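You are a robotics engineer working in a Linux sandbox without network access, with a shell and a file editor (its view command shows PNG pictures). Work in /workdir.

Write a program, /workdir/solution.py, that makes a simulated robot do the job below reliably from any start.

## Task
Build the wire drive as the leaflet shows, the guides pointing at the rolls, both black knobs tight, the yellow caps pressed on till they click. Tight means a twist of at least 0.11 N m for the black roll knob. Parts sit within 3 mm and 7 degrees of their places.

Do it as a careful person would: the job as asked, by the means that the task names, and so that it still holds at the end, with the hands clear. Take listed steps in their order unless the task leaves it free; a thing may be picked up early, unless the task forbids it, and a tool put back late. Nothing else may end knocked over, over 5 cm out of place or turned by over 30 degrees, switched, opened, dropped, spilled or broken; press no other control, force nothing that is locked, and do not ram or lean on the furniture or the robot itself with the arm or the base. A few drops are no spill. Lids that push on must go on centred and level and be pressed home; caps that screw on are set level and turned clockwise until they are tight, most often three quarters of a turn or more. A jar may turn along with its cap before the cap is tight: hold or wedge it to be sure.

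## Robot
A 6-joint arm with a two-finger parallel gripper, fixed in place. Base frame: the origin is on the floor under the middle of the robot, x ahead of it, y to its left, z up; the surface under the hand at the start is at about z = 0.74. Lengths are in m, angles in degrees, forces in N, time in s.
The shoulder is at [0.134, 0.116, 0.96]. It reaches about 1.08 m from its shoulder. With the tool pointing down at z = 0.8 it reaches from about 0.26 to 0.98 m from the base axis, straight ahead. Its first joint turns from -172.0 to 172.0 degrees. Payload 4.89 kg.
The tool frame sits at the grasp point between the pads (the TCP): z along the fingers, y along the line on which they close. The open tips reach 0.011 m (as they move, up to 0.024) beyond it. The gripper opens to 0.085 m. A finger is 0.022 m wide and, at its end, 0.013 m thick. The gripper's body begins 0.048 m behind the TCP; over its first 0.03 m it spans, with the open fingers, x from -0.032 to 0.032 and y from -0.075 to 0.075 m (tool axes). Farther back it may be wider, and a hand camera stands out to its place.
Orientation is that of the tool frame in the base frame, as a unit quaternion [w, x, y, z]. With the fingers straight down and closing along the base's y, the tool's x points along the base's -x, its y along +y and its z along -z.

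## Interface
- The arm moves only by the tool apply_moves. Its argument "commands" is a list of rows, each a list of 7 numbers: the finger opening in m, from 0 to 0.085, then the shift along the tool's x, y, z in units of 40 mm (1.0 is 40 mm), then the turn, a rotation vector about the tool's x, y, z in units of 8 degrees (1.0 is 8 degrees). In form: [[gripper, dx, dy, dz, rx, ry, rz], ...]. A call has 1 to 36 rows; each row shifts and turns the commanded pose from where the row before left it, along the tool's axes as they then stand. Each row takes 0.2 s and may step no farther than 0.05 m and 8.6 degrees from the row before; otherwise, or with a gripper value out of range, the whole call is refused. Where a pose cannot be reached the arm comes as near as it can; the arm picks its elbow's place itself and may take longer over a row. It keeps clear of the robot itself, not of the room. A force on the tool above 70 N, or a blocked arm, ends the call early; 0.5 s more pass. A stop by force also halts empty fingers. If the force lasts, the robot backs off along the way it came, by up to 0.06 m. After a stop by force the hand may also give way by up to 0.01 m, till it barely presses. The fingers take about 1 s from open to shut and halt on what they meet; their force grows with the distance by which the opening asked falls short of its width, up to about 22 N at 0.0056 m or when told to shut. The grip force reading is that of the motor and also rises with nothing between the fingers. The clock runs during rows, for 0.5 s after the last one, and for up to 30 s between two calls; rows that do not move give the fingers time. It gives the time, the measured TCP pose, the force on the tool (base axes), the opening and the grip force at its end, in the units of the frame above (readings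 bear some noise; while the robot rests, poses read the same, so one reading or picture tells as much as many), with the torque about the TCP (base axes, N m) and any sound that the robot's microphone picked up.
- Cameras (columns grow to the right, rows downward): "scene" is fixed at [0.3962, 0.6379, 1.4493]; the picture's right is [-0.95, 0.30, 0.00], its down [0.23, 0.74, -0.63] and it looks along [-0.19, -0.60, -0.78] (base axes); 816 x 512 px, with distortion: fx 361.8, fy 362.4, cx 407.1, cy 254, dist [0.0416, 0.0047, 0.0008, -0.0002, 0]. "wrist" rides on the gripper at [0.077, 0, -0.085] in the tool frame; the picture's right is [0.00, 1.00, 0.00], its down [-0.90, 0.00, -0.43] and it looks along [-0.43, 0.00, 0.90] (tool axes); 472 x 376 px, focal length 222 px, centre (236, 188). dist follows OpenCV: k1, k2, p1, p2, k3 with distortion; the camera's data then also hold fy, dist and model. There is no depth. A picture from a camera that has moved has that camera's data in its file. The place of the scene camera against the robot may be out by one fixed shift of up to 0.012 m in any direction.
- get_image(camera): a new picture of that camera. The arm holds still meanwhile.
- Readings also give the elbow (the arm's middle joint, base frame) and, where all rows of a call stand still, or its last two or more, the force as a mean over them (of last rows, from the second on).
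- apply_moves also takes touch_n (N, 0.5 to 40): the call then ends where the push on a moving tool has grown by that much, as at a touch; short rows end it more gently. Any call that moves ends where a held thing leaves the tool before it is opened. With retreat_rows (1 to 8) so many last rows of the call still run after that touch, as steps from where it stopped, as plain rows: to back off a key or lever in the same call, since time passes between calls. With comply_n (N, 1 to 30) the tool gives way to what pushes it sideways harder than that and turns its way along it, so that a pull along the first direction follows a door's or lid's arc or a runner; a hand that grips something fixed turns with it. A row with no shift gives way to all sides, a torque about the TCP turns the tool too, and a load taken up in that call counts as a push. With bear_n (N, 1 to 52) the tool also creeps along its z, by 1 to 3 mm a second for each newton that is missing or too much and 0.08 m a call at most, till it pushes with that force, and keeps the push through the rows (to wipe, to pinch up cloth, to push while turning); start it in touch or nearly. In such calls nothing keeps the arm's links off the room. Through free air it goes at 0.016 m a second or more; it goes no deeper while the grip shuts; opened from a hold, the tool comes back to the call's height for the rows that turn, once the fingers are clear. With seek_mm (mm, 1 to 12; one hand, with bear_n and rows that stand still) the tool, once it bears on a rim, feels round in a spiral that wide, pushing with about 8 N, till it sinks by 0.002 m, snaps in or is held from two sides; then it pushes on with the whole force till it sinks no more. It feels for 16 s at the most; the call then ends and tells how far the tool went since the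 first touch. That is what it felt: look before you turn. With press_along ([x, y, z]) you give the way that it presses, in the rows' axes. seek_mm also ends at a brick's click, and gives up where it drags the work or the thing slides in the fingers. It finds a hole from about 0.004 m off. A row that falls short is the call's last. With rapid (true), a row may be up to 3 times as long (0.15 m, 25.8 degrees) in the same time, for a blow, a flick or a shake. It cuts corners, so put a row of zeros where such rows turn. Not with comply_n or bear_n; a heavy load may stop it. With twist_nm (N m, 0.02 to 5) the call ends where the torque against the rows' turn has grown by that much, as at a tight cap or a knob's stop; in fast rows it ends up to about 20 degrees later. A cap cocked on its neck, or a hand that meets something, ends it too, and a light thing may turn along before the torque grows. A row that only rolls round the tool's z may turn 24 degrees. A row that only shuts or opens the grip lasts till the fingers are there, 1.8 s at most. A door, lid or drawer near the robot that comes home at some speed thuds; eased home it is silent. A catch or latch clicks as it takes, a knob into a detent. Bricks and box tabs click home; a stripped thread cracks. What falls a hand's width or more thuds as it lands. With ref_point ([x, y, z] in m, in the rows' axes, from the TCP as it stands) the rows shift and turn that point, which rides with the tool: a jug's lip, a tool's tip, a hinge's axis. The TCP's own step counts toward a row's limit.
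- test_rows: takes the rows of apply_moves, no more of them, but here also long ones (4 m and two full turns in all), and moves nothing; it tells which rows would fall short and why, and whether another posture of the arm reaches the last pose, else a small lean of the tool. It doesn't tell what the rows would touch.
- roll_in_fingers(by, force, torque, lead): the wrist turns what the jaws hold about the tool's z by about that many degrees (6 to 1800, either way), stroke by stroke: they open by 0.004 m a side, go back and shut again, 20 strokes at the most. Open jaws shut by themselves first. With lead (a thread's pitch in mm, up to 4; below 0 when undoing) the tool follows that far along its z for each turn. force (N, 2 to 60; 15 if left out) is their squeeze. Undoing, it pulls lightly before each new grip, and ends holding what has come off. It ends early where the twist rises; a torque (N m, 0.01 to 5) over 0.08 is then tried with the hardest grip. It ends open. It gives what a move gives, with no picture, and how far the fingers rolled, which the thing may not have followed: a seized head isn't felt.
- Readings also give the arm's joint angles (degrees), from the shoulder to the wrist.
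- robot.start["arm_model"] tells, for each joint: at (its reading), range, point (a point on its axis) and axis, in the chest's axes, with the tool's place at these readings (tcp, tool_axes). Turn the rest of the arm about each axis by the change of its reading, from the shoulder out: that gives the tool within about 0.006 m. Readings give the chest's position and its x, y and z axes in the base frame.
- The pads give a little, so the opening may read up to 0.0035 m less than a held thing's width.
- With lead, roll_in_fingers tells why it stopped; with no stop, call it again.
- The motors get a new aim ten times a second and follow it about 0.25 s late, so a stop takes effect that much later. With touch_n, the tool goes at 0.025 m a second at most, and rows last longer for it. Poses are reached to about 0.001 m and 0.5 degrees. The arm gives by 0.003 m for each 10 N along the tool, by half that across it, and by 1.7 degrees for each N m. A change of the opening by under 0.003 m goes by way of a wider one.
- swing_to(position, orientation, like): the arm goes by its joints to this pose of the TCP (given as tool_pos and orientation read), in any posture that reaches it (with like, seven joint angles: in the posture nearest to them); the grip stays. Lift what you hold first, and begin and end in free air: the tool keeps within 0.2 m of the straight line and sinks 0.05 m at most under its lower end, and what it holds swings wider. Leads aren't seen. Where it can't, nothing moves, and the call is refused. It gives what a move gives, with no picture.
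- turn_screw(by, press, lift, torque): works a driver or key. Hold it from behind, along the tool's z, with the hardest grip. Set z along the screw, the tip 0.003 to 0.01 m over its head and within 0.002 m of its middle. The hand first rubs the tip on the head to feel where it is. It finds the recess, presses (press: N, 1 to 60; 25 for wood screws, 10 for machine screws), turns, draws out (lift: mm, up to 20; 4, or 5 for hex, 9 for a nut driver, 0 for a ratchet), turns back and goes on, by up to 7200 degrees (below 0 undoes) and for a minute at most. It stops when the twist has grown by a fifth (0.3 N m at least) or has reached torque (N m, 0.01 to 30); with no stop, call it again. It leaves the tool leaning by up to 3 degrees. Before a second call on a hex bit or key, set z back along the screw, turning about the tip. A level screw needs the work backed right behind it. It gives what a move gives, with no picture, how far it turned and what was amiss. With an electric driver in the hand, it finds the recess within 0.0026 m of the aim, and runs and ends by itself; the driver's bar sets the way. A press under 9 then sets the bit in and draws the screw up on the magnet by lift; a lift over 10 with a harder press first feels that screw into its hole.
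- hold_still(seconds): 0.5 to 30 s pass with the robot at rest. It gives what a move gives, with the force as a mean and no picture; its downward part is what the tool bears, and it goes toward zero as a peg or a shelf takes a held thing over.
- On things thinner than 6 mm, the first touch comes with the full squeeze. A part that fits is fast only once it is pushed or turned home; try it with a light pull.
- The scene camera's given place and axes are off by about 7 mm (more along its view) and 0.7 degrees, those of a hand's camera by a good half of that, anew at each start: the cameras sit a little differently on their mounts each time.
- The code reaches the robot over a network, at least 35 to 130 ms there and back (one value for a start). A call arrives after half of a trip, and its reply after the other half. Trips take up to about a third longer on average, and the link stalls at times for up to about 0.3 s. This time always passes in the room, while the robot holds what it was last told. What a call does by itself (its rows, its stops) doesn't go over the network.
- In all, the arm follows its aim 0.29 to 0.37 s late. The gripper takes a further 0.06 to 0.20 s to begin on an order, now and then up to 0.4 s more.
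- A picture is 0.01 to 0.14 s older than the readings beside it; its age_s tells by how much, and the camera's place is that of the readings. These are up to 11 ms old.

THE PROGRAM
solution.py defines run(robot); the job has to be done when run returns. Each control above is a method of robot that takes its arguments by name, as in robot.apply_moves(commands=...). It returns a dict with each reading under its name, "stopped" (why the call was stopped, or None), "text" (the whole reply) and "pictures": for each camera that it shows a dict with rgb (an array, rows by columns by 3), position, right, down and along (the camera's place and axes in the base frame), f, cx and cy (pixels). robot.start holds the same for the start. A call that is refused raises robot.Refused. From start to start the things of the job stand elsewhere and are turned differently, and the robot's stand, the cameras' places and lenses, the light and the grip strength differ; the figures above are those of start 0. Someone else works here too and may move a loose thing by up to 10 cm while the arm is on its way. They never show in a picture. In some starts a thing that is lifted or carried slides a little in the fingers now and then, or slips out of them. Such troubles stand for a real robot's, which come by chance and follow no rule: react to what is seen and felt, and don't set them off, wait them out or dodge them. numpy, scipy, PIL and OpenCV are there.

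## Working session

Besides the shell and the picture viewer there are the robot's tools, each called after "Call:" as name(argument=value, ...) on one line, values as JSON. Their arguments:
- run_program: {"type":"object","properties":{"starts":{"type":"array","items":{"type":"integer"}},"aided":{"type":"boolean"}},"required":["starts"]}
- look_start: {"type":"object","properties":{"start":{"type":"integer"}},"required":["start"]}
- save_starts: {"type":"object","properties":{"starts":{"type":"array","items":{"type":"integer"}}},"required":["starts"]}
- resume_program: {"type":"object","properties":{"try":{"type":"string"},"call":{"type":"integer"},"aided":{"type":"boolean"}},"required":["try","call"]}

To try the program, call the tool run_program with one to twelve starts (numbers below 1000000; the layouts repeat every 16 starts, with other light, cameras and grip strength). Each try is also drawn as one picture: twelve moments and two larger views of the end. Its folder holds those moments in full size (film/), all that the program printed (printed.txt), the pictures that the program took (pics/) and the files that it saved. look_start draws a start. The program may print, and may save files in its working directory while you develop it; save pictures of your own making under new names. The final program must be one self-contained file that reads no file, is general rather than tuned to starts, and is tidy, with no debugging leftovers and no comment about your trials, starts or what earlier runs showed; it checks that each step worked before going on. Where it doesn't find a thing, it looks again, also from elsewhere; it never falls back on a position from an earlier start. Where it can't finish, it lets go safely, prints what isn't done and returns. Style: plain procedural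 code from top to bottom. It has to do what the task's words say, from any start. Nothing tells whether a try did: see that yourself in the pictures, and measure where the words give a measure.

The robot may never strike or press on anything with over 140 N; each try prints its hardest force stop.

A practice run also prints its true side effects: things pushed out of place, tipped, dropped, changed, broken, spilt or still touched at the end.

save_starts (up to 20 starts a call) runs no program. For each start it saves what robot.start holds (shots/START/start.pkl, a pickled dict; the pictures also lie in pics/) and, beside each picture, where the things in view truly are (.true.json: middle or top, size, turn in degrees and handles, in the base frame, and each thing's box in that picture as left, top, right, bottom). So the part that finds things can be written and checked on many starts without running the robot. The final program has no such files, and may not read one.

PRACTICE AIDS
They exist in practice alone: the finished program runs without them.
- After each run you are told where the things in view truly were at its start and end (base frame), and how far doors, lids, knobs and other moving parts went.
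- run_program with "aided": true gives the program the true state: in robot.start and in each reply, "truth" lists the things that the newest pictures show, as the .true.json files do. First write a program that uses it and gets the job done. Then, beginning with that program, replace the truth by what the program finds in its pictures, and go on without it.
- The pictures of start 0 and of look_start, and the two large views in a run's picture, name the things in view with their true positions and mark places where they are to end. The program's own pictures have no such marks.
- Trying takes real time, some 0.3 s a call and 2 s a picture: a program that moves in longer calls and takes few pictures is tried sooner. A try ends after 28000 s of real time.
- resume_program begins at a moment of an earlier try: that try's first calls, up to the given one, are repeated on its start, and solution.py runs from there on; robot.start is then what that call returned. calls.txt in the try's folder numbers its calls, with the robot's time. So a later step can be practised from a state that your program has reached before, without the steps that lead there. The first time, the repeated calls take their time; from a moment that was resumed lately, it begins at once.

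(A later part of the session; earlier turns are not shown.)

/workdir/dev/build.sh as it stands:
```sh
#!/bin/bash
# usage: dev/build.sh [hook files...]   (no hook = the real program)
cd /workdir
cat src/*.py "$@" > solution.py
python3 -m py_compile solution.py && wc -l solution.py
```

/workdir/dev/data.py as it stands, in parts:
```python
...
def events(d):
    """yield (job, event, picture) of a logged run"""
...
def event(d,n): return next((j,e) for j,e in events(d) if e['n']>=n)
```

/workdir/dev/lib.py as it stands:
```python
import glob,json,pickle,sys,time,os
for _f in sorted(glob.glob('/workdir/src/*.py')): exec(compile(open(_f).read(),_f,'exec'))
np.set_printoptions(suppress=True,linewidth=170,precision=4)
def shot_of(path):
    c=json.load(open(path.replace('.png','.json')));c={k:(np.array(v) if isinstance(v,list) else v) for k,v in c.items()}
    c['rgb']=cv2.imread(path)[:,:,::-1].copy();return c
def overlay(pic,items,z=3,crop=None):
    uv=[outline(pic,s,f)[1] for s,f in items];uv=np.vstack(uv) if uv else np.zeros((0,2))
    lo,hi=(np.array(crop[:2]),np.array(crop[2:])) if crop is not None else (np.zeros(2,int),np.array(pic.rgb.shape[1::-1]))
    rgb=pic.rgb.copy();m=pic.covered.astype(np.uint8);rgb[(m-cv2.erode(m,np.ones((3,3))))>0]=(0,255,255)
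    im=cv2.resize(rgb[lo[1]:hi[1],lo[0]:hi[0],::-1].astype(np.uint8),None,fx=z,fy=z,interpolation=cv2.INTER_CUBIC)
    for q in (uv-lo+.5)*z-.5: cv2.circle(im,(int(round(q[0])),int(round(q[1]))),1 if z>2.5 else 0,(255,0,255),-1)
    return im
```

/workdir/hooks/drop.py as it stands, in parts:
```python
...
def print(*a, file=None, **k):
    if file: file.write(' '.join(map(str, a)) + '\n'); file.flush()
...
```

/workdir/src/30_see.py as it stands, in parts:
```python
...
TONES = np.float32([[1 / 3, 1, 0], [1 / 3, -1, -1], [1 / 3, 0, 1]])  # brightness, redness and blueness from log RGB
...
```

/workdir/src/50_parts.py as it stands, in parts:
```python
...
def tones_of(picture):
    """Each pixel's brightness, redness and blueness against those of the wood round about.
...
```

```bash
cd /workdir && cat src/80_fit.py; cat hooks/log.py hooks/truth.py dev/dbg.py dev/data.py dev/t16.py dev/t24.py
```

```text
# ---------------------------------------------------------------- fitting the parts

# The leaflet's steps: the part, its seat in the drive's frame (mm) and yaw, and how high over that it begins to enter.
STEPS = [
    ("block", (0, 18.5, 0), 0, 6.6), ("pinion", (0, -21.2, 0), 0, 21.3),
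    ("gear", (-32, 0, 0), 0, 30.3), ("gear", (32, 0, 0), 0, 30.3),
    ("roll", (-32, 0, 9.5), 0, 21), ("roll", (32, 0, 9.5), 0, 21),
    ("blue guide", (-84, 18.5, 15.3), 0, 10), ("brass guide", (84, 18.5, 15.3), 180, 10),
    ("knob", (-32, 0, 22), 0, 8.3), ("knob", (32, 0, 22), 0, 8.3),
    ("red arm", (-16, 64.2, 10.8), 1.5, 24), ("green arm", (16, 64.2, 10.8), -1.5, 24),
    ("tensioner", (-70, 95, 17.8), -90, 10), ("tensioner", (70, 95, 17.8), -90, 10),
    ("cap", (-16, 64.2, 26), 0, 8.8), ("cap", (16, 64.2, 26), 0, 8.8),
]


def tool_for(part, seat):
    """The upright pose of the tool that has the held part in this seat."""
    heading = heading_of(seat @ inv(part.hold))
    tool = tool_pose([0, 0, 0], heading)
    return nudge(*seat[:3, 3] - (tool @ part.hold)[:3, 3]) @ tool


def roomiest(job, part, seat):
    """The seat, turned as far as the part's symmetry allows to give the hand most room."""
    width, period = round(part.width, 3), RESTS[part.name][0][2]

    def merit(seat):
        tool = tool_for(part, seat)
        room = gap(carry(tool, hand_points(width, width + 0.008)), fixtures(job), 0.008)
        return room - 0.001 * abs(wrap(heading_of(tool) - swivel(tool[:3, 3]))) - (not reachable(tool))

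    return max((seat @ nudge(rz=turn * DEG) for turn in range(0, 360, max(period, 10))), key=merit)


def height_over(job, part, seat):
    return (job.at @ part.hold)[2, 3] - seat[2, 3]


def bring_over(job, part, seat, entry):
    """Carries the part to just over its seat and makes sure that it has kept its place in the fingers."""
    before = part.support
    travel(job, nudge(z=entry + 0.008) @ tool_for(part, seat))
    slid, turned = measure_hold(job, part)
    doubt = max(slid / 0.0013, turned / (2.5 * DEG), 0.7 * before / (part.support + 0.01))
    if doubt > 1 + 0.25 * job.setbacks:
        raise RuntimeError(f"the {part.name} has slid in the fingers")


def lay_in(job, part, seat, entry):
    """Brings a rod in nose up till its thick end meets the back of the cradle, and keeps it there while it is
    levelled and lowered. So its free end never bears on the rim, which would swing it up between the pads."""
    heel = seat @ nudge(x=-0.013, z=-0.0045)
    from_heel = inv(heel) @ tool_for(part, seat)

    def tool(ahead, rise, pitch):
        return heel @ nudge(x=ahead, z=rise, ry=-pitch * DEG) @ from_heel

    pitch = next((pitch for pitch in (15, 12, 9) if reachable(tool(-0.003, entry + 0.002, pitch), 0.005)), 7)
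    rise = 0.0072 - 0.013 * np.sin(pitch * DEG)
    settle(job, tool(-0.003, entry + 0.002, pitch))
    move(job, tool(-0.003, rise, pitch), step=0.005, touch_n=5)
    if not move(job, nudge(*0.007 * seat[:3, 0]) @ job.aim, step=0.0007, touch_n=4):
        raise RuntimeError(f"the {part.name} missed its cradle")
    ahead, _, rise = (inv(heel) @ job.at @ inv(from_heel))[:3, 3]
    job.dbg = [ahead, rise]
    levelling = [tool(ahead, rise, angle) for angle in np.linspace(pitch, 0, 7)[1:]]
    lowering = [tool(ahead, height, 0) for height in np.linspace(rise, 0.0005, 5)]
    move(job, *levelling, *lowering, rest=2, bear_n=3, press_along=part.hold[:3, 0].tolist())


def slip_on(job, part, seat, entry):
    """Lowers a part onto its pin or into its socket, and feels round for the way in where it lands on the rim.
    An arm that binds on its pin is only eased on, as feeling round would swing it."""
    tool, proud = tool_for(part, seat), PROUD.get(part.name, 0)
    settle(job, nudge(z=entry + 0.003) @ tool)
    move(job, nudge(z=proud - 0.003) @ tool, step=0.005, touch_n=4)
    for _ in range(5 if part.name in ARMS else 2):
        height = height_over(job, part, seat)
        if not holding(job) or height < proud + (0.0022 if part.name in ARMS else 0.0014):
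            return
        if part.name in ARMS and height < entry - 0.003:
            move(job, nudge(z=-height - 0.003) @ job.aim, step=0.003, touch_n=5)
        else:
            send(job, [], rest=3, bear_n=8, seek_mm=3)


def hang_on(job, part, seat, entry):
    """Slips an arm on swung outward, so that its roller passes the feed roll, and then swings it in."""
    slip_on(job, part, seat @ nudge(rz=4.5 * DEG * np.sign(part.shape.middle[0])), entry)
    move(job, tool_for(part, pose(seat[:3, :3], (job.at @ part.hold)[:3, 3])), rest=2)


def lower_into(job, part, seat, entry):
    (lay_in if part.name in RODS else hang_on if part.name in ARMS else slip_on)(job, part, seat, entry)
    if not holding(job):
        raise RuntimeError(f"the {part.name} slipped out")
    leeway = 0.0036 if part.name in RODS + ARMS else max(PROUD.get(part.name, 0) + 0.0014, 0.002)
    if not -0.003 < height_over(job, part, seat) < leeway or apart(job.at @ part.hold, seat) > 0.0035:
        raise RuntimeError(f"the {part.name} did not go into its seat")


def start_thread(job, part, seat, entry):
    """Turns the knob about its own axis, lightly pressed on, till a light pull shows that its thread has caught."""
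    for _ in range(3):
        knob = job.at @ part.hold
        send(job, [knob @ nudge(rz=-turn * DEG) @ inv(part.hold) for turn in range(8, 121, 8)], bear_n=4)
        if move(job, nudge(z=0.005) @ job.aim, step=0.001, touch_n=7) and holding(job):
            return
        lower_into(job, part, seat, entry)
    raise RuntimeError("the knob's thread did not catch")


def tighten(job, part, seat):
    """Screws the knob down till the twist rises, then tries it with a slow turn."""
    job.held, job.stray, foot = None, part.name, height_over(job, part, seat)
    for _ in range(6):
        reply = take_reading(job, job.robot.roll_in_fingers(by=1800, force=15, torque=0.16, lead=1.0))
        job.aim, job.grip = job.at, max(reply["opening"], part.width + 0.008)
        if reply["opening"] < part.width - 0.005:
            raise RuntimeError("the knob came off its stud")
        foot = max(foot - 0.001 * reply.get("fingers rolled", 0) / 360, 0)
        settle(job, tool_pose(tool_for(part, seat)[:3, 3] + foot * UP, heading_of(job.at)), within=0.001)
        if reply["stopped"]:
            set_grip(job, 0)
            send(job, [job.aim @ nudge(rz=turn * DEG) for turn in range(1, 13)], twist_nm=0.12)
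            if take_reading(job, job.robot.hold_still(seconds=0.5))["wrist_torque"][2] < -0.13:
                return
    let_go(job, part.width + 0.008)
    raise RuntimeError("the knob did not come tight")


def press_home(job, part, seat):
    """Presses the cap till it clicks: in the grip first, then with the shut fingertips."""
    for force in (13, 16):
        if not job.clicked:
            send(job, [], rest=8, bear_n=force)
    if not job.clicked:
        job.stray = part.name
        let_go(job, part.width + 0.008)
        set_grip(job, 0)
        settle(job, tool_pose(carry(seat, [0, 0, 0.02 + tip_depth(0)]), heading_of(job.at)))
        send(job, [], rest=12, bear_n=25)
    if not job.clicked:
        raise RuntimeError("the cap did not click")


def in_seat(part, seat):
    """Whether the part is in its seat, if not yet swung, screwed or pressed home."""
    offset = inv(seat) @ part.frame
    swing = np.clip(yaw_of(offset), -0.25, 0.25) if part.name in ARMS else 0
    height = np.clip(offset[2, 3], 0, PROUD.get(part.name, 0))
    return mismatch(part.name, part.frame, seat @ nudge(z=height, rz=swing)) < 0.003


def check_seat(job, part, seat, pictures):
    """Measures a released part, trying also the ways in which it can sit amiss. Tells whether it is in its seat."""
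    guesses = [seat]
    if part.name in RODS:
        guesses += [seat @ nudge(x=-0.013, ry=-pitch * DEG) @ nudge(x=0.013) for pitch in (14, 22)]
    if part.name in ARMS:
        guesses += [seat @ nudge(rz=swing * DEG) for swing in (-3, 3, -6, 6, -10, 10)]
    for picture in pictures:
        backdrop(picture, [thing for thing in fixtures(job) if thing is not part])
    part.support, part.frame = max((fit_pose(pictures, part.name, guess) for guess in guesses), key=lambda each: each[0])
    return part.support > 0.27 and in_seat(part, seat)


def straighten(job, part, seat):
    """Swings an arm into line by shutting the fingers on the end of its bar."""
    if abs(yaw_of(inv(seat) @ part.frame)) > 1.2 * DEG:
        tips = carry(seat, [0.074 * np.sign(part.shape.middle[0]), -0.00565, 0.012])
        tools = [tool_pose(tips + tip_depth(0.0145) * UP, yaw_of(seat) + turn) for turn in (0, np.pi)]
        tool = min(tools, key=lambda tool: abs(wrap(heading_of(tool) - heading_of(job.at))) + 9 * (not reachable(tool)))
        job.grip = 0.038
        travel(job, nudge(z=0.02) @ tool)
        settle(job, nudge(z=0.008) @ tool)
        if not move(job, tool, step=0.004, touch_n=6):
            set_grip(job, 0.011)
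        let_go(job, 0.024)
        check_seat(job, part, seat, [snap(job)])
    if abs(yaw_of(inv(seat) @ part.frame)) > 2.5 * DEG:
        raise RuntimeError(f"the {part.name} stands askew")


def take_part(job, name):
    """Gets a part of this kind into the grip that fits it, by way of a free spot where it lies awkwardly."""
    for _ in range(6):
        part = locate(job, name)
        grip = choose_grip(job, part)
        pick_up(job, part, grip)
        if grip.final:
            return part
        put_down(job, part)
    raise RuntimeError(f"the {name} could not be gripped for fitting")


def look_along(job, part):
    """Looks for a part that has slipped out, on the bench under the way that it was carried. Tells if it's found."""
    way = np.array([job.at[:3, 3], middle_of(part)]) * [1, 1, 0] + job.bench * UP
    known = sum(other.name == part.name for other in job.loose)
    for spot in np.linspace(*way, int(norm(way[1] - way[0]) / 0.15) + 2):
        take_note(job, look_at(job, spot, swivel(spot), 0.28, 12 * DEG))
        if sum(other.name == part.name for other in job.loose) > known:
            return True
    return False


def free_hand(job):
    """Puts down what the fingers hold, or looks where it has fallen."""
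    part = job.held
    send(job, [], rest=3)
    if holding(job):
        put_down(job, part)
    elif part:
        job.held, job.grip = None, OPEN
        job.lost.add(part.name)
        job.stray = None if look_along(job, part) else part.name


def clear_drive(job, seat):
    """Looks for a part that may be astray on the drive. Returns it if it's in the seat, else takes it off."""
    part = search_drive(job, job.stray)
    if part and in_seat(part, seat):
        return part
    if part:
        job.lost.add(part.name)
        pick_up(job, part, choose_grip(job, part))
        job.stray = None
        put_down(job, part)
    job.stray = None


def fit_part(job, name, seat, entry):
    """Takes up one step where it stands, be it fresh or after a setback."""
    job.clicked, checked = False, True
    if job.held:
        free_hand(job)
    part = clear_drive(job, seat) if job.stray else None
    if part is None:
        part, checked = take_part(job, name), name in PROUD
        seat = roomiest(job, part, seat)
        bring_over(job, part, seat, entry)
        lower_into(job, part, seat, entry)
        if name == "knob":
            start_thread(job, part, seat, entry)
    elif name in PROUD:
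        part.frame, part.upright = seat @ nudge(z=(inv(seat) @ part.frame)[2, 3]), True
        grasp(job, part, choose_grip(job, part))
        seat = roomiest(job, part, seat)
    if name in PROUD:
        (tighten if name == "knob" else press_home)(job, part, seat)
    job.stray = name
    let_go(job, max(job.grip, job.reply["opening"] + 0.008))
    if not (checked or check_seat(job, part, seat, [snap(job)])):
        raise RuntimeError(f"the {name} does not seem to be in its seat")
    if name in ARMS:
        straighten(job, part, seat)
    else:
        part.frame = seat
    job.stray, part.seat, part.entry = None, seat, entry
    job.fitted.append(part)


def do_step(job, name, seat, entry):
    for job.setbacks in range(12):
        try:
            return fit_part(job, name, seat, entry)
        except RuntimeError as trouble:
            print("Setback:", trouble)
    raise RuntimeError(f"the {name} could not be fitted")


def check_all(job):
    """Looks once more at the parts that only lie or swing in their seats, and fits them again if they have moved."""
    pictures = view_drive(job)
    for part in [part for part in job.fitted if part.name in RODS + ARMS]:
        swung = not check_seat(job, part, part.seat, pictures) or abs(yaw_of(inv(part.seat) @ part.frame)) > 2.5 * DEG
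        if swung:
            job.fitted, job.stray = [other for other in job.fitted if other is not part], part.name
            do_step(job, part.name, part.seat, part.entry)


def run(robot):
    job = start_job(robot)
    try:
        find_drive(job)
        for view in SURVEY:
            survey(job, *view)
        for name, place, yaw, entry in STEPS:
            do_step(job, name, job.drive @ nudge(*np.array(place) / 1000, rz=yaw * DEG), entry / 1000)
        check_all(job)
        print("The wire drive is built.")
    except (RuntimeError, robot.Refused) as trouble:
        missing = Counter(step[0] for step in STEPS) - Counter(part.name for part in job.fitted)
        print(f"Stopped, as {trouble}. Not fitted:", ", ".join(missing.elements()) or "nothing")
    with suppress(RuntimeError, robot.Refused):
        if holding(job):
            put_down(job, job.held)
    with suppress(RuntimeError, robot.Refused):
        travel(job, drawn_in(raised(job.aim, job.bench + 0.25)))
import sys, traceback
EV, ST = [], SimpleNamespace(job=None, truth=None, n=0, f=None)
def say(*a):
    print(f"{ST.job.reply['clock'] if ST.job else 0:6.1f} #{ST.n}", *a, file=ST.f, flush=True)
def uv(p): return (carry(inv(ST.job.drive), p) * 1000).round()
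def true_near(name, point):
    c = [t for t in ST.truth or [] if NAMES.get(t['name']) == name]
    return min(c, key=lambda t: norm(np.array(t['centre']) - point)) if c else None
def versus(name, frame):
    t = true_near(name, carry(frame, SHAPES[name].middle))
    if t is None: return ''
    f = true_part(t).frame; per = RESTS[name][0][2]
    dy = 0 if per == 1 else ((yaw_of(f) - yaw_of(frame)) / DEG + per / 2) % per - per / 2
    d = np.array(t['centre']) - carry(frame, SHAPES[name].middle)
    return f"true-est(tool) {(ST.job.at[:3, :3].T @ d * 1000).round(1)} dyaw {dy:.0f} " + ' '.join(f"{k}={t[k]}" for k in t if k not in ('name', 'centre', 'yaw', 'size', 'box', 'foot_top_z', 'boxes', 'handles'))
class Proxy:
    def __init__(s, r): s.r = r; s.start = r.start; s.Refused = r.Refused
    def __getattr__(s, k):
        def call(**kw):
            r = getattr(s.r, k)(**kw); ST.n += 1
            if k == 'get_image':
                ST.truth = r.get('truth'); j = ST.job; tags = [f.name for f in traceback.extract_stack()[-8:-1] if f.name not in ('inner', 'snap')]
                EV.append(dict(n=ST.n, tags=tags, truth=ST.truth, at=j.at, opening=j.reply['opening'], held=j.held and (j.held.name, j.held.hold, j.held.width), fitted=[(p.name, p.frame) for p in j.fitted]))
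            else:
                extra = [l for l in r['text'].split('\n') if not l.startswith(('clock', 'tool_pos', 'joint', 'elbow', 'chest', 'orientation', 'contact_force', 'truth', 'grasp', 'opening', 'wrist_t', 'mean f'))]
                if extra: say('     ', k, {a: b for a, b in kw.items() if a != 'commands'}, 'uv', uv(np.array(r['tool_pos'])) if hasattr(ST.job, 'drive') else '', 'op', r['opening'], 'F', r['contact_force'], ' | '.join(extra)[:230])
            return r
        return call
def watch(name, after):
    f = globals()[name]
    def inner(*a, **k):
        try: r = f(*a, **k)
        except (RuntimeError, LookupError) as e:
            if not hasattr(e, 'said'): say('!!', name, e, getattr(a[1], 'width', '') if len(a) > 1 and name == 'grasp' else ''); e.said = 1
            raise
        try: after(r, *a)
        except Exception as e: say('LOGERR', name, repr(e))
        return r
    globals()[name] = inner
def sight(p): return p and f"{p.name}{'' if p.upright else '*'} {uv(middle_of(p))[:2]} f{p.fill:.2f} s{p.support:.2f} c{getattr(p,'clutter',0):.2f} v{p.seen:.2f} q{quality(ST.job, p):.1f}"
def dump(): pickle.dump(dict(ev=EV, drive=getattr(ST.job, 'drive', None), mount=ST.job.mount), open('ev.pkl', 'wb'))
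watch('start_job', lambda r, robot: setattr(ST, 'job', r))
watch('find_drive', lambda r, job: say('drive', job.drive[:3, 3].round(4), round(yaw_of(job.drive) / DEG, 2)))
watch('survey', lambda r, job, *v: say('survey', v, len(job.loose), sorted(p.name for p in job.loose) if v == SURVEY[-1] else ''))
watch('inspect', lambda r, job, p: say('inspect', sight(p), '->', sight(r), versus(r.name, r.frame) if r else ''))
watch('choose_grip', lambda g, job, p: say('  grip', 'final' if g.final else 'FETCH', f"lean{np.arccos(np.clip(p.frame[2, 2], -1, 1)) / DEG:.0f} t{tilt_of(g.tool) / DEG:.0f} w{g.width * 1000:.0f} o{g.opening * 1000:.0f} m{g.merit * 1000:.0f}"))
watch('follow', lambda r, job, p: say('  follow', r, versus(p.name, p.frame)))
watch('measure_hold', lambda r, job, p: say(f"  hold slid {r[0] * 1000:.1f} turned {r[1] / DEG:.1f} s{p.support:.2f} op{job.reply['opening'] * 1000:.1f}", versus(p.name, job.at @ p.hold)))
watch('lower_into', lambda r, job, p, seat, e: say('  lowered', six(inv(seat) @ job.at @ p.hold)))
watch('check_seat', lambda r, job, p, seat, pics: (say('  SEAT' if len(pics) == 1 else '  FINAL', p.name, r, f"s{p.support:.2f} mm{mismatch(p.name, p.frame, seat) * 1000:.1f}", six(inv(seat) @ p.frame)[[0, 1, 2, 5]], versus(p.name, seat)), EV[-1].update(seat=(p.name, seat))))
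watch('start_thread', lambda r, job, p, seat, e: say('  thread', six(inv(seat) @ job.at @ p.hold)[:3]))
watch('do_step', lambda r, job, *a: (say('DONE', a[0], f"cpu {time.process_time():.0f}"), dump()))
watch('put_down', lambda r, job, p: say('  put down', uv(middle_of(p))))
watch('lay_in', lambda r, job, p, seat, e: say('  laid', (np.array(job.dbg) * 1000).round(1), six(inv(seat) @ job.at @ p.hold)))
def stray_note(r, job, pics, name, room, hint=None):
    s, sc, f = job.dbg; f = r.frame if r else f
    say('  STRAY' if len(pics) == 6 else '  EXAM', name, bool(r), r and r.upright, uv(carry(f, SHAPES[name].middle)), f's{s:.2f} sc{sc:.2f} lean{np.arccos(np.clip(f[2, 2], -1, 1)) / DEG:.0f}', versus(name, f) if r else '')
    EV[-1].update(stray=name, count=len(pics), room=room, hint=hint, loose=[(p.name, p.frame) for p in job.loose]); dump()
watch('fallen_part', stray_note)
for _n in ('bring_over', 'pick_up', 'grasp', 'tighten', 'press_home', 'take_part', 'fit_part', 'locate', 'straighten', 'free_hand', 'clear_drive'): watch(_n, lambda *a: None)
_run = run
def run(robot):
    np.set_printoptions(suppress=True, linewidth=200); cv2.setNumThreads(1)
    ST.f = open('log.txt', 'w')
    try: _run(Proxy(robot))
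    except Exception: say('!! CRASH', traceback.format_exc()[-900:]); sys.stdout.write('CRASH\n')
    finally: dump(); ST.f.close()
import pickle, time
NAMES = {"small pinion": "pinion", "guide block": "block", "blue inlet guide": "blue guide", "brass outlet guide": "brass guide", "large gear": "gear", "feed roll": "roll", "red pressure arm": "red arm", "green pressure arm": "green arm", "orange tensioner": "tensioner", "black roll knob": "knob", "yellow pivot cap": "cap"}
def true_part(t):
    name = NAMES[t['name']]; c = np.array(t['centre'], float); yaw = t['yaw'] * DEG
    if 'guide' in name or name == 'tensioner': f = nudge(*c, rz=yaw + np.pi)
    elif 'arm' in name: f = nudge(*c, rz=yaw) @ nudge(-0.0307 if name[0] == 'g' else 0.0307, 0.0177, -0.0093)
    else: f = nudge(*c, rz=yaw) @ nudge(z=-t['size'][2] / 2)
    return SimpleNamespace(name=name, shape=SHAPES[name], frame=f, tilt=t.get('tilt', 0), upright=True)
def true_parts(truth): return [true_part(t) for t in truth or [] if t['name'] in NAMES]
def six(f): return np.r_[f[:3, 3] * 1000, Rotation.from_matrix(f[:3, :3]).as_rotvec() / DEG].round(1)
exec(open('/workdir/dev/data.py').read())
_id=identify;tiles=[]
def identify(job,picture,evidence,blob):
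    r=_id(job,picture,evidence,blob);ys,xs=np.nonzero(blob)
    if r and r.fill>.1: sharpen(picture,r);print('   blob',blob.sum(),(int(xs.mean()),int(ys.mean())),r.name,r.upright,f"f{r.fill:.2f} c{r.clutter:.2f} v{r.seen:.2f} s{r.support:.2f}",(carry(inv(job.drive),middle_of(r))*1000).round())
    return r
for a in sys.argv[1:]:
    if not a[0].isdigit(): run=a;continue
    job,e=event(run,int(a.split(':')[0]));pic=e['pic']();print(e['n'],e['tags'][-3:])
    if ':' in a: job.lost={a.split(':')[1]}
    P=find_parts(job,pic)
    T=[t for t in true_parts(e['truth']) if t.frame[2,3]<.8]
    ev=evidence_in(pic)['any'][BORDER:-BORDER,BORDER:-BORDER]
    im=overlay(pic,[(p.shape,inv(pic.camera)@p.frame) for p in P],z=2)
    for t in T:
        for q in outline(pic,t.shape,inv(pic.camera)@t.frame)[1]: cv2.circle(im,(int(q[0]*2+.5),int(q[1]*2+.5)),0,(255,255,0),-1)
    tiles.append(np.hstack([im,cv2.cvtColor(cv2.resize(np.uint8(np.clip(ev,-1,1)*127+128),None,fx=2,fy=2),cv2.COLOR_GRAY2BGR)]))
cv2.imwrite('v/a.png',np.vstack(tiles))
exec(open('/workdir/dev/lib.py').read());exec(open('/workdir/hooks/truth.py').read())
cv2.setNumThreads(1)
EXTRA={7:[("orange tensioner",[.533,.657,.747],44),("red pressure arm",[.414,.715,.749],108),("blue inlet guide",[.516,.81,.747],-85),("brass outlet guide",[.651,.527,.747],112),("yellow pivot cap",[.717,.504,.747],0)],12:[("orange tensioner",[.848,.028,.747],-95)]}
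def layout_truth(k):
    th={}
    for f in glob.glob(f'/workdir/shots/{k%16}/pics/*.true.json'):
        for t in json.load(open(f))['things']: th[tuple(t['centre'])]=t
    for n,c,y in EXTRA.get(k%16,[]): th.setdefault(tuple(c),dict(name=n,centre=c,yaw=y,size=[0,0,.014]))
    return true_parts(th.values())
def run_job(d):
    k=int(d.split('start')[-1]);drive,mount=pickle.load(open(d+'/cal.pkl','rb'))
    return SimpleNamespace(k=k,drive=drive,mount=mount,views=[1],wood=np.float32([5.05,.14,-.21]),bench=drive[2,3]-.072,truth=layout_truth(k),fitted=[],loose=[],lost=set(),failed=[],misses=[],held=None)
def run_pics(d,job,opening=.085):
    for f in sorted(glob.glob(d+'/pics/*wrist.png'))[1:]:
        p=wrist_picture(job,shot_of(f),opening);p.file=f;yield p
SURVEYS=sorted(glob.glob('/workdir/runs/009_*')+glob.glob('/workdir/runs/013_*'))
def events(d):
    """yield (job, event, picture) of a logged run"""
    D=pickle.load(open(d+'/ev.pkl','rb'));fs=sorted(glob.glob(d+'/pics/*wrist.png'),key=lambda f:int(f.split('/')[-1].split('_')[0]))[1:]
    j0=SimpleNamespace(mount=np.eye(4),views=[],wood=None);cal=[f for e,f in zip(D['ev'],fs) if 'measure_drive' in e['tags']][-7:]
    cal=[wrist_picture(j0,shot_of(f),.085) for f in cal];wood=wood_tones(D['drive'],cal[0])
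    for e,f in zip(D['ev'],fs):
        job=SimpleNamespace(k=int(d.split('start')[-1]),drive=D['drive'],mount=D['mount'],views=cal[1:],wood=wood,bench=D['drive'][2,3]-.072,loose=[],lost=set(),failed=[],misses=[],held=None,at=e['at'],
            fitted=[SimpleNamespace(name=n,shape=SHAPES[n],frame=fr) for n,fr in e['fitted']])
        e['pic']=lambda job=job,f=f,e=e:wrist_picture(job,shot_of(f),e['opening']);e['file']=f
        yield job,e
def event(d,n): return next((j,e) for j,e in events(d) if e['n']>=n)
exec(open('/workdir/dev/data.py').read())
for d in sys.argv[1:]:
    J=None
    for job,e in events(d):
        if 'survey' in e['tags'] and e['n']<29:
            J=J or job;take_note(J,e['pic']())
    print(d,J.wood,sorted(p.name for p in J.loose))
exec(open('/workdir/dev/data.py').read())
for d in sys.argv[1:]:
    J=None
    for job,e in events(d):
        if 'survey' in e['tags'] and e['n']<29:
            J=J or job;take_note(J,e['pic']())
    T=layout_truth(J.k)
    print(d,J.wood.round(2),'true q min',min(quality(J,p) for p in J.loose if any(t.name==p.name and norm(middle_of(t)-middle_of(p))<.02 for t in T)).round(1),[f"{p.name} {(carry(inv(J.drive),middle_of(p))[:2]*1000).round()} f{p.fill:.2f} s{p.support:.2f} q{quality(J,p):.1f}" for p in sorted(J.loose,key=lambda p:-quality(J,p)) if not any(t.name==p.name and norm(middle_of(t)-middle_of(p))<.02 for t in T)][:6])
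```

```bash
cd /workdir && export OMP_NUM_THREADS=1 && dev/build.sh && python3 dev/dbg.py runs/022_start121 129 221 && grep -n "inspect\|EXAM\|!!" runs/022_start121/log.txt | tail -60
```

```text
1677 solution.py
129 ['inspect', 'look_closely', 'look_at']
   blob 7731 (239, 180) roll True f0.23 c0.40 v1.00 s0.17 [-110.  235.  -66.]
   blob 6663 (227, 168) gear True f0.17 c0.49 v1.00 s0.47 [-109.  231.  -61.]
   blob 5370 (255, 197) brass guide True f0.46 c0.58 v1.00 s0.18 [-104.  284.  -65.]
   blob 3566 (377, 33) red arm True f0.13 c0.17 v0.79 s0.12 [-193.  118.  -63.]
   blob 703 (453, 279) gear True f0.65 c0.32 v0.44 s0.16 [-461.  361.  -61.]
   blob 1745 (50, 15) brass guide True f0.52 c0.36 v0.70 s0.23 [ 55. 168. -65.]
   blob 1323 (447, 69) blue guide True f0.68 c0.47 v0.74 s0.53 [-281.  123.  -65.]
   blob 5606 (256, 192) brass guide True f0.47 c0.70 v1.00 s0.09 [-118.  280.  -65.]
   blob 3304 (269, 208) pinion True f0.34 c0.69 v1.00 s0.09 [-136.  273.  -62.]
   blob 4486 (210, 170) brass guide True f0.48 c0.50 v1.00 s0.19 [-90. 285. -65.]
   blob 140 (431, 269) knob True f0.58 c0.47 v0.59 s0.11 [-433.  347.  -63.]
   blob 5313 (230, 161) gear True f0.17 c0.48 v1.00 s0.48 [-109.  231.  -61.]
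   blob 3225 (119, 216) tensioner True f0.21 c0.13 v1.00 s0.23 [-23. 330. -65.]
   blob 127 (277, 3) block True f0.19 c0.00 v0.34 s0.11 [-115.  118.  -56.]
221 ['inspect', 'look_closely', 'look_at']
   blob 721 (203, 294) green arm True f0.45 c0.00 v0.76 s0.36 [166.  86. -63.]
   blob 2768 (101, 180) brass guide True f0.35 c0.60 v0.99 s0.15 [-127.   49.  -65.]
   blob 6469 (303, 75) brass guide True f0.25 c0.02 v1.00 s0.18 [-162.  278.  -65.]
   blob 4701 (78, 93) red arm True f0.55 c0.16 v1.00 s0.37 [-187.  112.  -63.]
   blob 2991 (95, 179) brass guide True f0.34 c0.62 v1.00 s0.14 [-126.   50.  -65.]
   blob 5044 (308, 80) brass guide True f0.24 c0.02 v1.00 s0.18 [-162.  278.  -65.]
   blob 2509 (242, 144) roll True f0.15 c0.16 v1.00 s0.26 [-118.  228.  -66.]
   blob 548 (10, 290) gear True f0.69 c0.87 v0.77 s0.06 [  65. -243.  -61.]
   blob 1593 (347, 213) roll True f0.14 c0.29 v1.00 s0.23 [  5. 335. -66.]
   blob 144 (221, 327) tensioner True f0.18 c0.00 v1.00 s0.28 [348.  72. -65.]
   blob 5199 (308, 71) brass guide True f0.25 c0.02 v1.00 s0.19 [-160.  279.  -65.]
   blob 552 (224, 252) brass guide True f0.73 c0.05 v1.00 s0.38 [ 57. 171. -65.]
   blob 114 (251, 309) cap True f0.26 c0.00 v1.00 s0.19 [259. 167. -66.]
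   blob 469 (10, 288) gear True f0.68 c0.84 v0.76 s0.02 [  69. -245.  -61.]
   blob 2509 (242, 144) roll True f0.15 c0.16 v1.00 s0.26 [-118.  228.  -66.]
   blob 2496 (86, 179) gear True f0.64 c0.61 v0.33 s0.17 [-110.   21.  -61.]
9: 108.3 #30 inspect block [-453.  -72.] f0.59 s0.45 c0.08 v1.00 q7.4 -> block [-454.  -72.] f0.30 s0.48 c0.00 v1.00 q4.5 true-est(tool) [-0.1 -1.1 -0.9] dyaw -0 tilt=0
20: 153.5 #54 inspect pinion [-123.  -48.] f0.73 s0.39 c0.00 v1.00 q7.0 -> pinion [-123.  -48.] f0.59 s0.34 c0.06 v1.00 q6.3 true-est(tool) [ 0.3 -1.2 -0.6] dyaw 0 tilt=0
26: 202.4 #67 inspect pinion [-200.    0.] f0.59 s0.31 c0.06 v1.00 q5.7 -> pinion [-199.   -0.] f0.56 s0.32 c0.00 v1.00 q5.7 true-est(tool) [-0.6  0.1 -0.6] dyaw 0 tilt=0
36: 234.9 #84 inspect gear [-110.  230.] f0.59 s0.41 c0.00 v1.00 q6.8 -> None 
38: 249.5 #88 inspect gear [-110.  230.] f0.58 s0.42 c0.00 v1.00 q6.6 -> None 
40: 263.4 #92 inspect gear [223. -18.] f0.65 s0.41 c0.00 v1.00 q7.1 -> gear [223. -18.] f0.45 s0.58 c0.00 v1.00 q8.3 true-est(tool) [-1.6 -0.  -1.3] dyaw 0 tilt=0
44: 276.3 #100 !! grasp the fingers did not shut on the gear 0.0
45: 278.4 #102 inspect gear [223. -18.] f0.45 s0.05 c0.00 v1.00 q0.2 -> None 
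47: 291.4 #106 inspect gear [-110.  230.] f0.62 s0.39 c0.00 v1.00 q7.2 -> None 
49: 303.9 #110 inspect gear [222. -87.] f0.59 s0.43 c0.00 v1.00 q6.9 -> gear [221. -87.] f0.52 s0.52 c0.00 v1.00 q8.6 true-est(tool) [-1.5 -0.1 -1.3] dyaw 0 tilt=0
59: 341.1 #129 inspect gear [-109.  231.] f0.60 s0.43 c0.00 v1.00 q7.0 -> None 
63: 366.3 #137 inspect gear [-109.  232.] f0.54 s0.46 c0.01 v1.00 q6.4 -> None 
65: 382.4 #141 inspect gear [-109.  231.] f0.62 s0.50 c0.00 v1.00 q8.9 -> None 
67: 397.8 #145 inspect gear [-110.  230.] f0.49 s0.42 c0.01 v1.00 q4.8 -> None 
69: 410.6 #149 inspect gear [-109.  230.] f0.47 s0.47 c0.00 v1.00 q5.2 -> None 
71: 426.8 #153 inspect gear [-108.  231.] f0.44 s0.42 c0.00 v1.00 q4.2 -> None 
80: 489.0 #171 inspect gear [-109.  232.] f0.44 s0.37 c0.13 v0.99 q3.7 -> None 
87: 532.8 #185 inspect gear [-109.  230.] f0.53 s0.44 c0.00 v1.00 q6.5 -> None 
94: 582.7 #199 inspect gear [-110.  232.] f0.31 s0.37 c0.04 v0.93 q2.9 -> None 
97: 594.7 #203 !! locate the gear was not found 
100: 665.5 #227   EXAM gear False None [-109.  231.  -62.] s0.40 sc-0.15 lean0 
101: 665.5 #227 inspect gear [-109.  230.] f0.66 s0.44 c0.00 v1.00 q8.4 -> None 
105: 726.4 #243   EXAM gear False None [-109.  231.  -63.] s0.39 sc0.13 lean0 
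106: 726.4 #243 inspect gear [-110.  232.] f0.61 s0.46 c0.05 v0.52 q1.9 -> None 
108: 776.9 #256   EXAM gear False None [-110.  231.  -63.] s0.40 sc0.06 lean0 
109: 776.9 #256 inspect gear [-110.  230.] f0.42 s0.48 c0.00 v1.00 q6.3 -> None 
111: 822.5 #268   EXAM gear False None [-177. -190.  -48.] s0.04 sc-0.47 lean89 
112: 822.5 #268 inspect gear* [-178. -190.] f0.64 s0.56 c0.00 v0.50 q2.4 -> None 
113: 856.0 #278   EXAM gear False None [-110.  231.  -63.] s0.40 sc0.05 lean0 
114: 856.0 #278 inspect gear [-108.  230.] f0.41 s0.36 c0.01 v0.78 q2.0 -> None 
116: 905.9 #290   EXAM gear False None [-110.  231.  -61.] s0.40 sc0.10 lean2 
117: 905.9 #290 inspect gear [-109.  230.] f0.47 s0.46 c0.00 v1.00 q5.0 -> None 
119: 953.4 #302   EXAM gear False None [-109.  231.  -63.] s0.40 sc0.07 lean1 
120: 953.4 #302 inspect gear [-108.  230.] f0.49 s0.41 c0.00 v1.00 q5.1 -> None 
128:1044.1 #326   EXAM gear False None [-109.  231.  -63.] s0.39 sc-0.12 lean0 
129:1044.1 #326 inspect gear [-109.  230.] f0.48 s0.39 c0.00 v1.00 q4.7 -> None 
```

View /workdir/v/a.png

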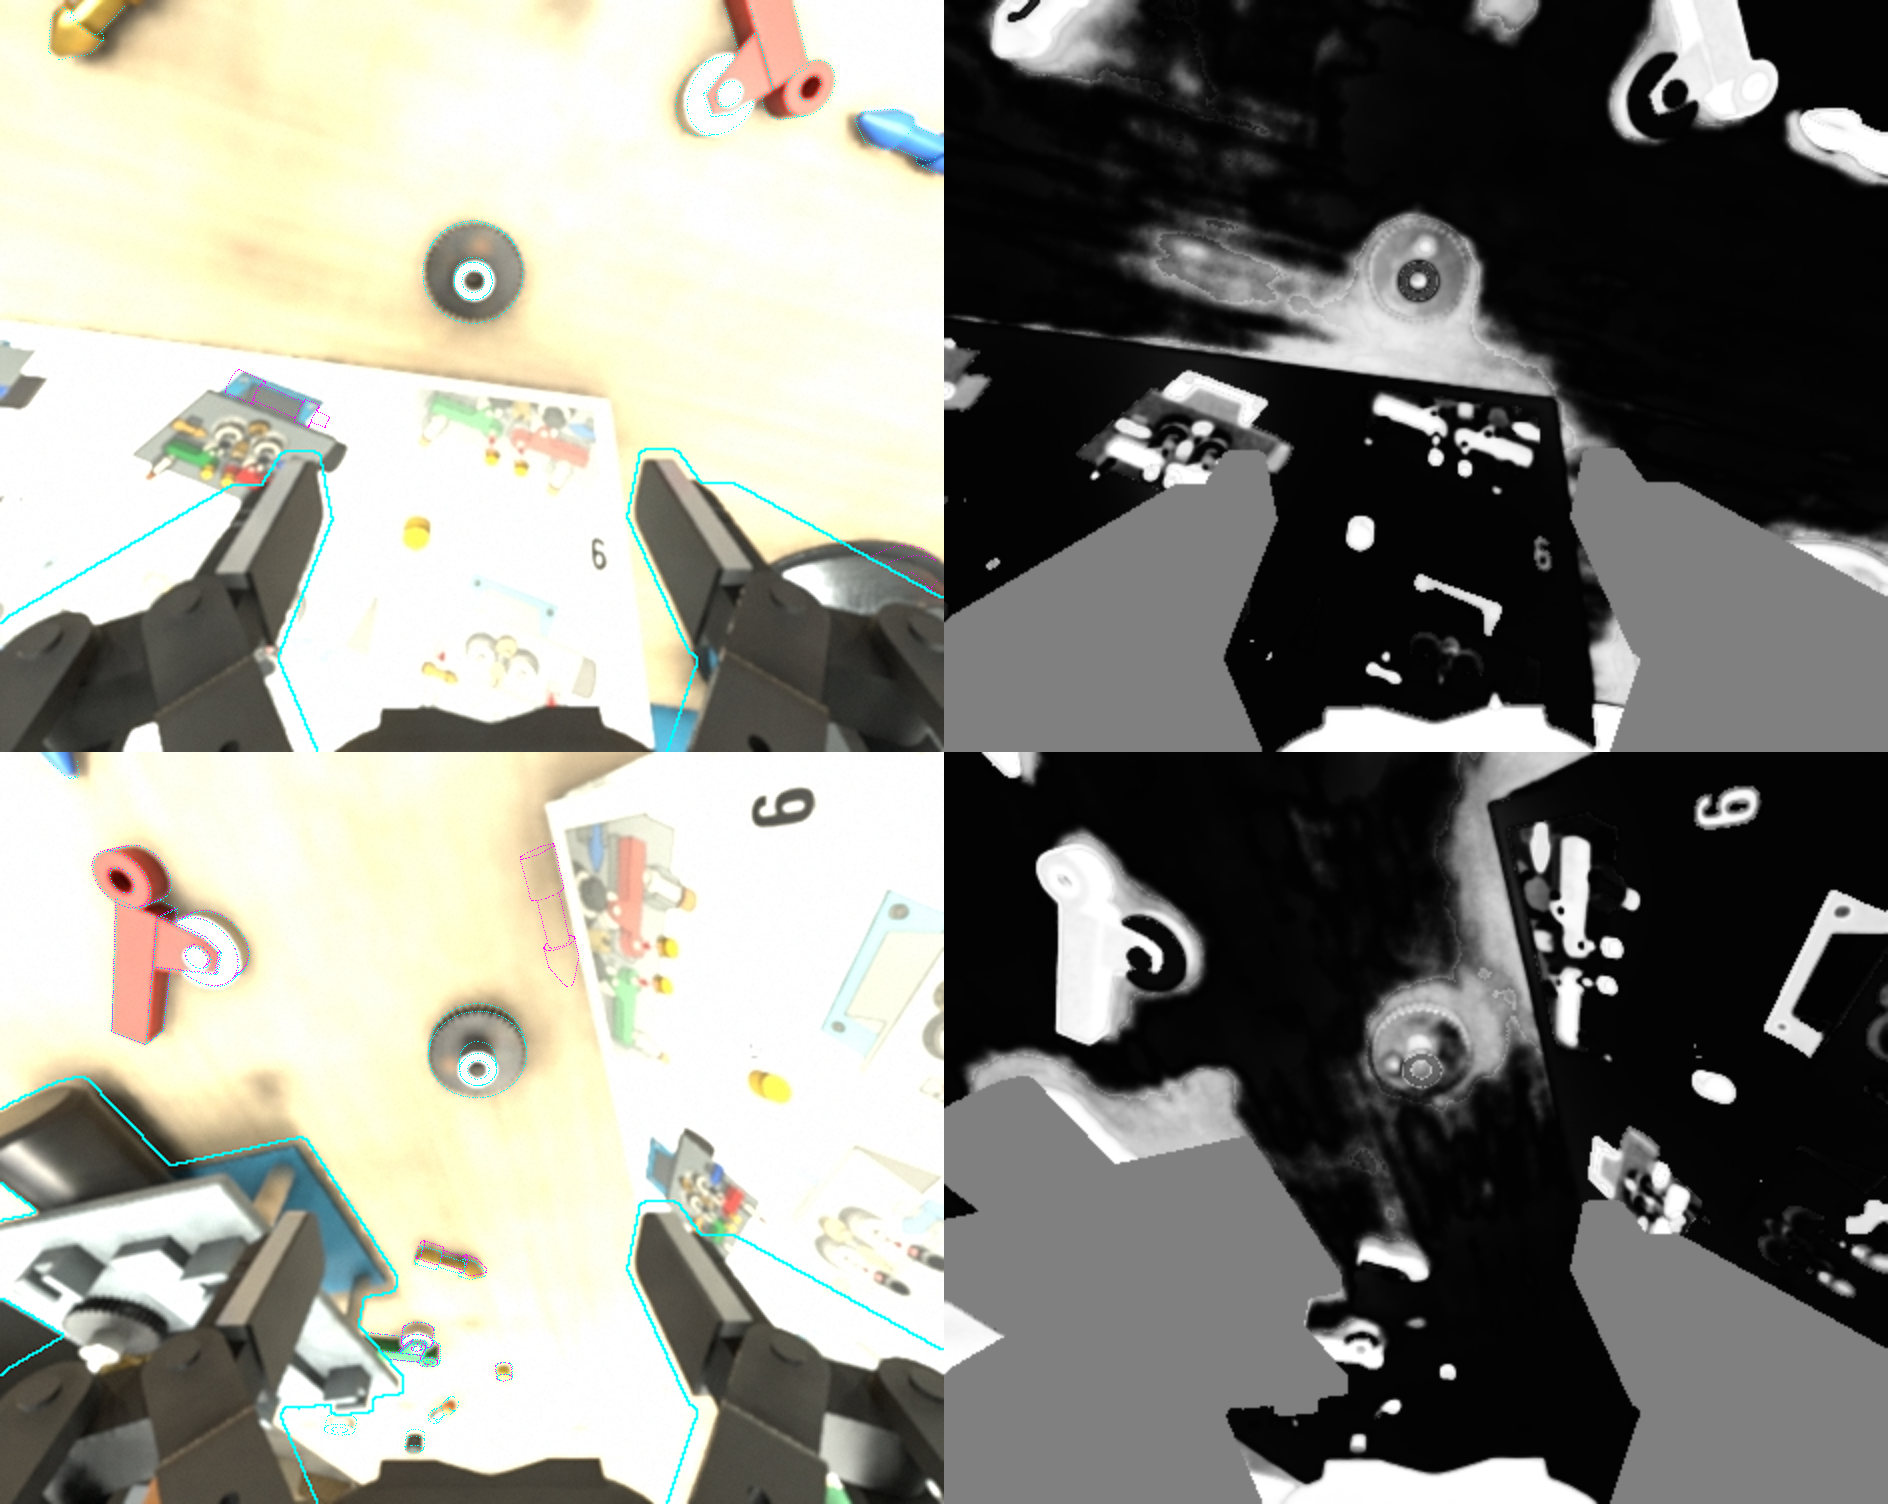

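```bash
cd /workdir && export OMP_NUM_THREADS=1 && cat > dev/t25.py <<'E'
exec(open('/workdir/dev/data.py').read())
np.set_printoptions(suppress=True,precision=2)
job,e=event('runs/022_start121',129);pic=e['pic']();print(job.wood)
t=tones_of(pic);rgb=cv2.GaussianBlur(pic.rgb,(0,0),.6)
raw=np.log(rgb+10)@TONES
for name,(x,y) in dict(gear=(225,130),gear2=(245,125),shade=(240,175),shade2=(260,180),grain=(125,135),wood=(170,110),wood2=(350,130),wood3=(60,120),bright=(200,30)).items():
    print(name,rgb[y,x],raw[y,x],t[y,x])
tones=raw;burnt=rgb>247
wood = (np.abs(tones - pic.wood) < [0.7, 0.1, 0.14]).all(2) & ~pic.covered & ~burnt.any(2)
print(wood.mean(),np.median(tones[wood],axis=0))
for j,ee in events('runs/022_start121'):
    if ee['n']<30:
        p=ee['pic']();print(ee['n'],ee['tags'][-2:],(p.rgb>247).any(2).mean().round(2),np.median(p.rgb.reshape(-1,3),axis=0))
E
python3 dev/t25.py; ls runs/022_start121/pics | head -20
```

```text
[ 5.56  0.   -0.05]
gear [129.25 119.74 104.9 ] [ 4.85  0.07 -0.12] [-0.61  0.06 -0.02]
gear2 [169.12 152.94 132.77] [ 5.08  0.09 -0.13] [-0.39  0.08 -0.04]
shade [254.55 229.19 179.83] [ 5.43  0.1  -0.23] [-0.06  0.09 -0.14]
shade2 [254.17 236.91 187.77] [ 5.46  0.07 -0.22] [-0.05  0.06 -0.13]
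grain [254.06 234.46 182.29] [ 5.44  0.08 -0.24] [-0.1   0.07 -0.09]
wood [254.28 254.78 218.31] [ 5.53 -0.   -0.15] [-0.01 -0.   -0.01]
wood2 [254.89 254.89 245.16] [ 5.57  0.   -0.04] [ 0.02 -0.    0.01]
wood3 [253.2  253.67 216.81] [ 5.52 -0.   -0.15] [-0.02 -0.   -0.04]
bright [254.53 254.45 213.25] [ 5.52  0.   -0.17] [-0.03 -0.   -0.05]
0.0367719978362784 [ 5.32  0.01 -0.08]
2 ['measure_drive', 'look_at'] 0.74 [254. 254. 237.]
4 ['measure_drive', 'look_at'] 0.52 [240. 246. 226.]
6 ['measure_drive', 'look_at'] 0.46 [234. 235. 214.]
8 ['measure_drive', 'look_at'] 0.56 [251. 250. 233.]
10 ['measure_drive', 'look_at'] 0.7 [254. 254. 251.]
12 ['measure_drive', 'look_at'] 0.55 [248. 251. 219.]
14 ['measure_drive', 'look_at'] 0.47 [234. 239. 213.]
16 ['survey', 'look_at'] 0.68 [254. 254. 214.]
18 ['survey', 'look_at'] 0.72 [254. 254. 238.]
20 ['survey', 'look_at'] 0.75 [254. 254. 237.]
22 ['survey', 'look_at'] 0.75 [255. 254. 238.]
24 ['survey', 'look_at'] 0.71 [254. 254. 225.]
26 ['survey', 'look_at'] 0.71 [254. 254. 223.]
28 ['survey', 'look_at'] 0.72 [254. 254. 234.]
000_scene.json
000_scene.png
000_wrist.json
000_wrist.png
003_wrist.json
003_wrist.png
006_wrist.json
006_wrist.png
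009_wrist.json
009_wrist.png
011_wrist.json
011_wrist.png
014_wrist.json
014_wrist.png
017_wrist.json
017_wrist.png
019_wrist.json
019_wrist.png
022_wrist.json
022_wrist.png
```

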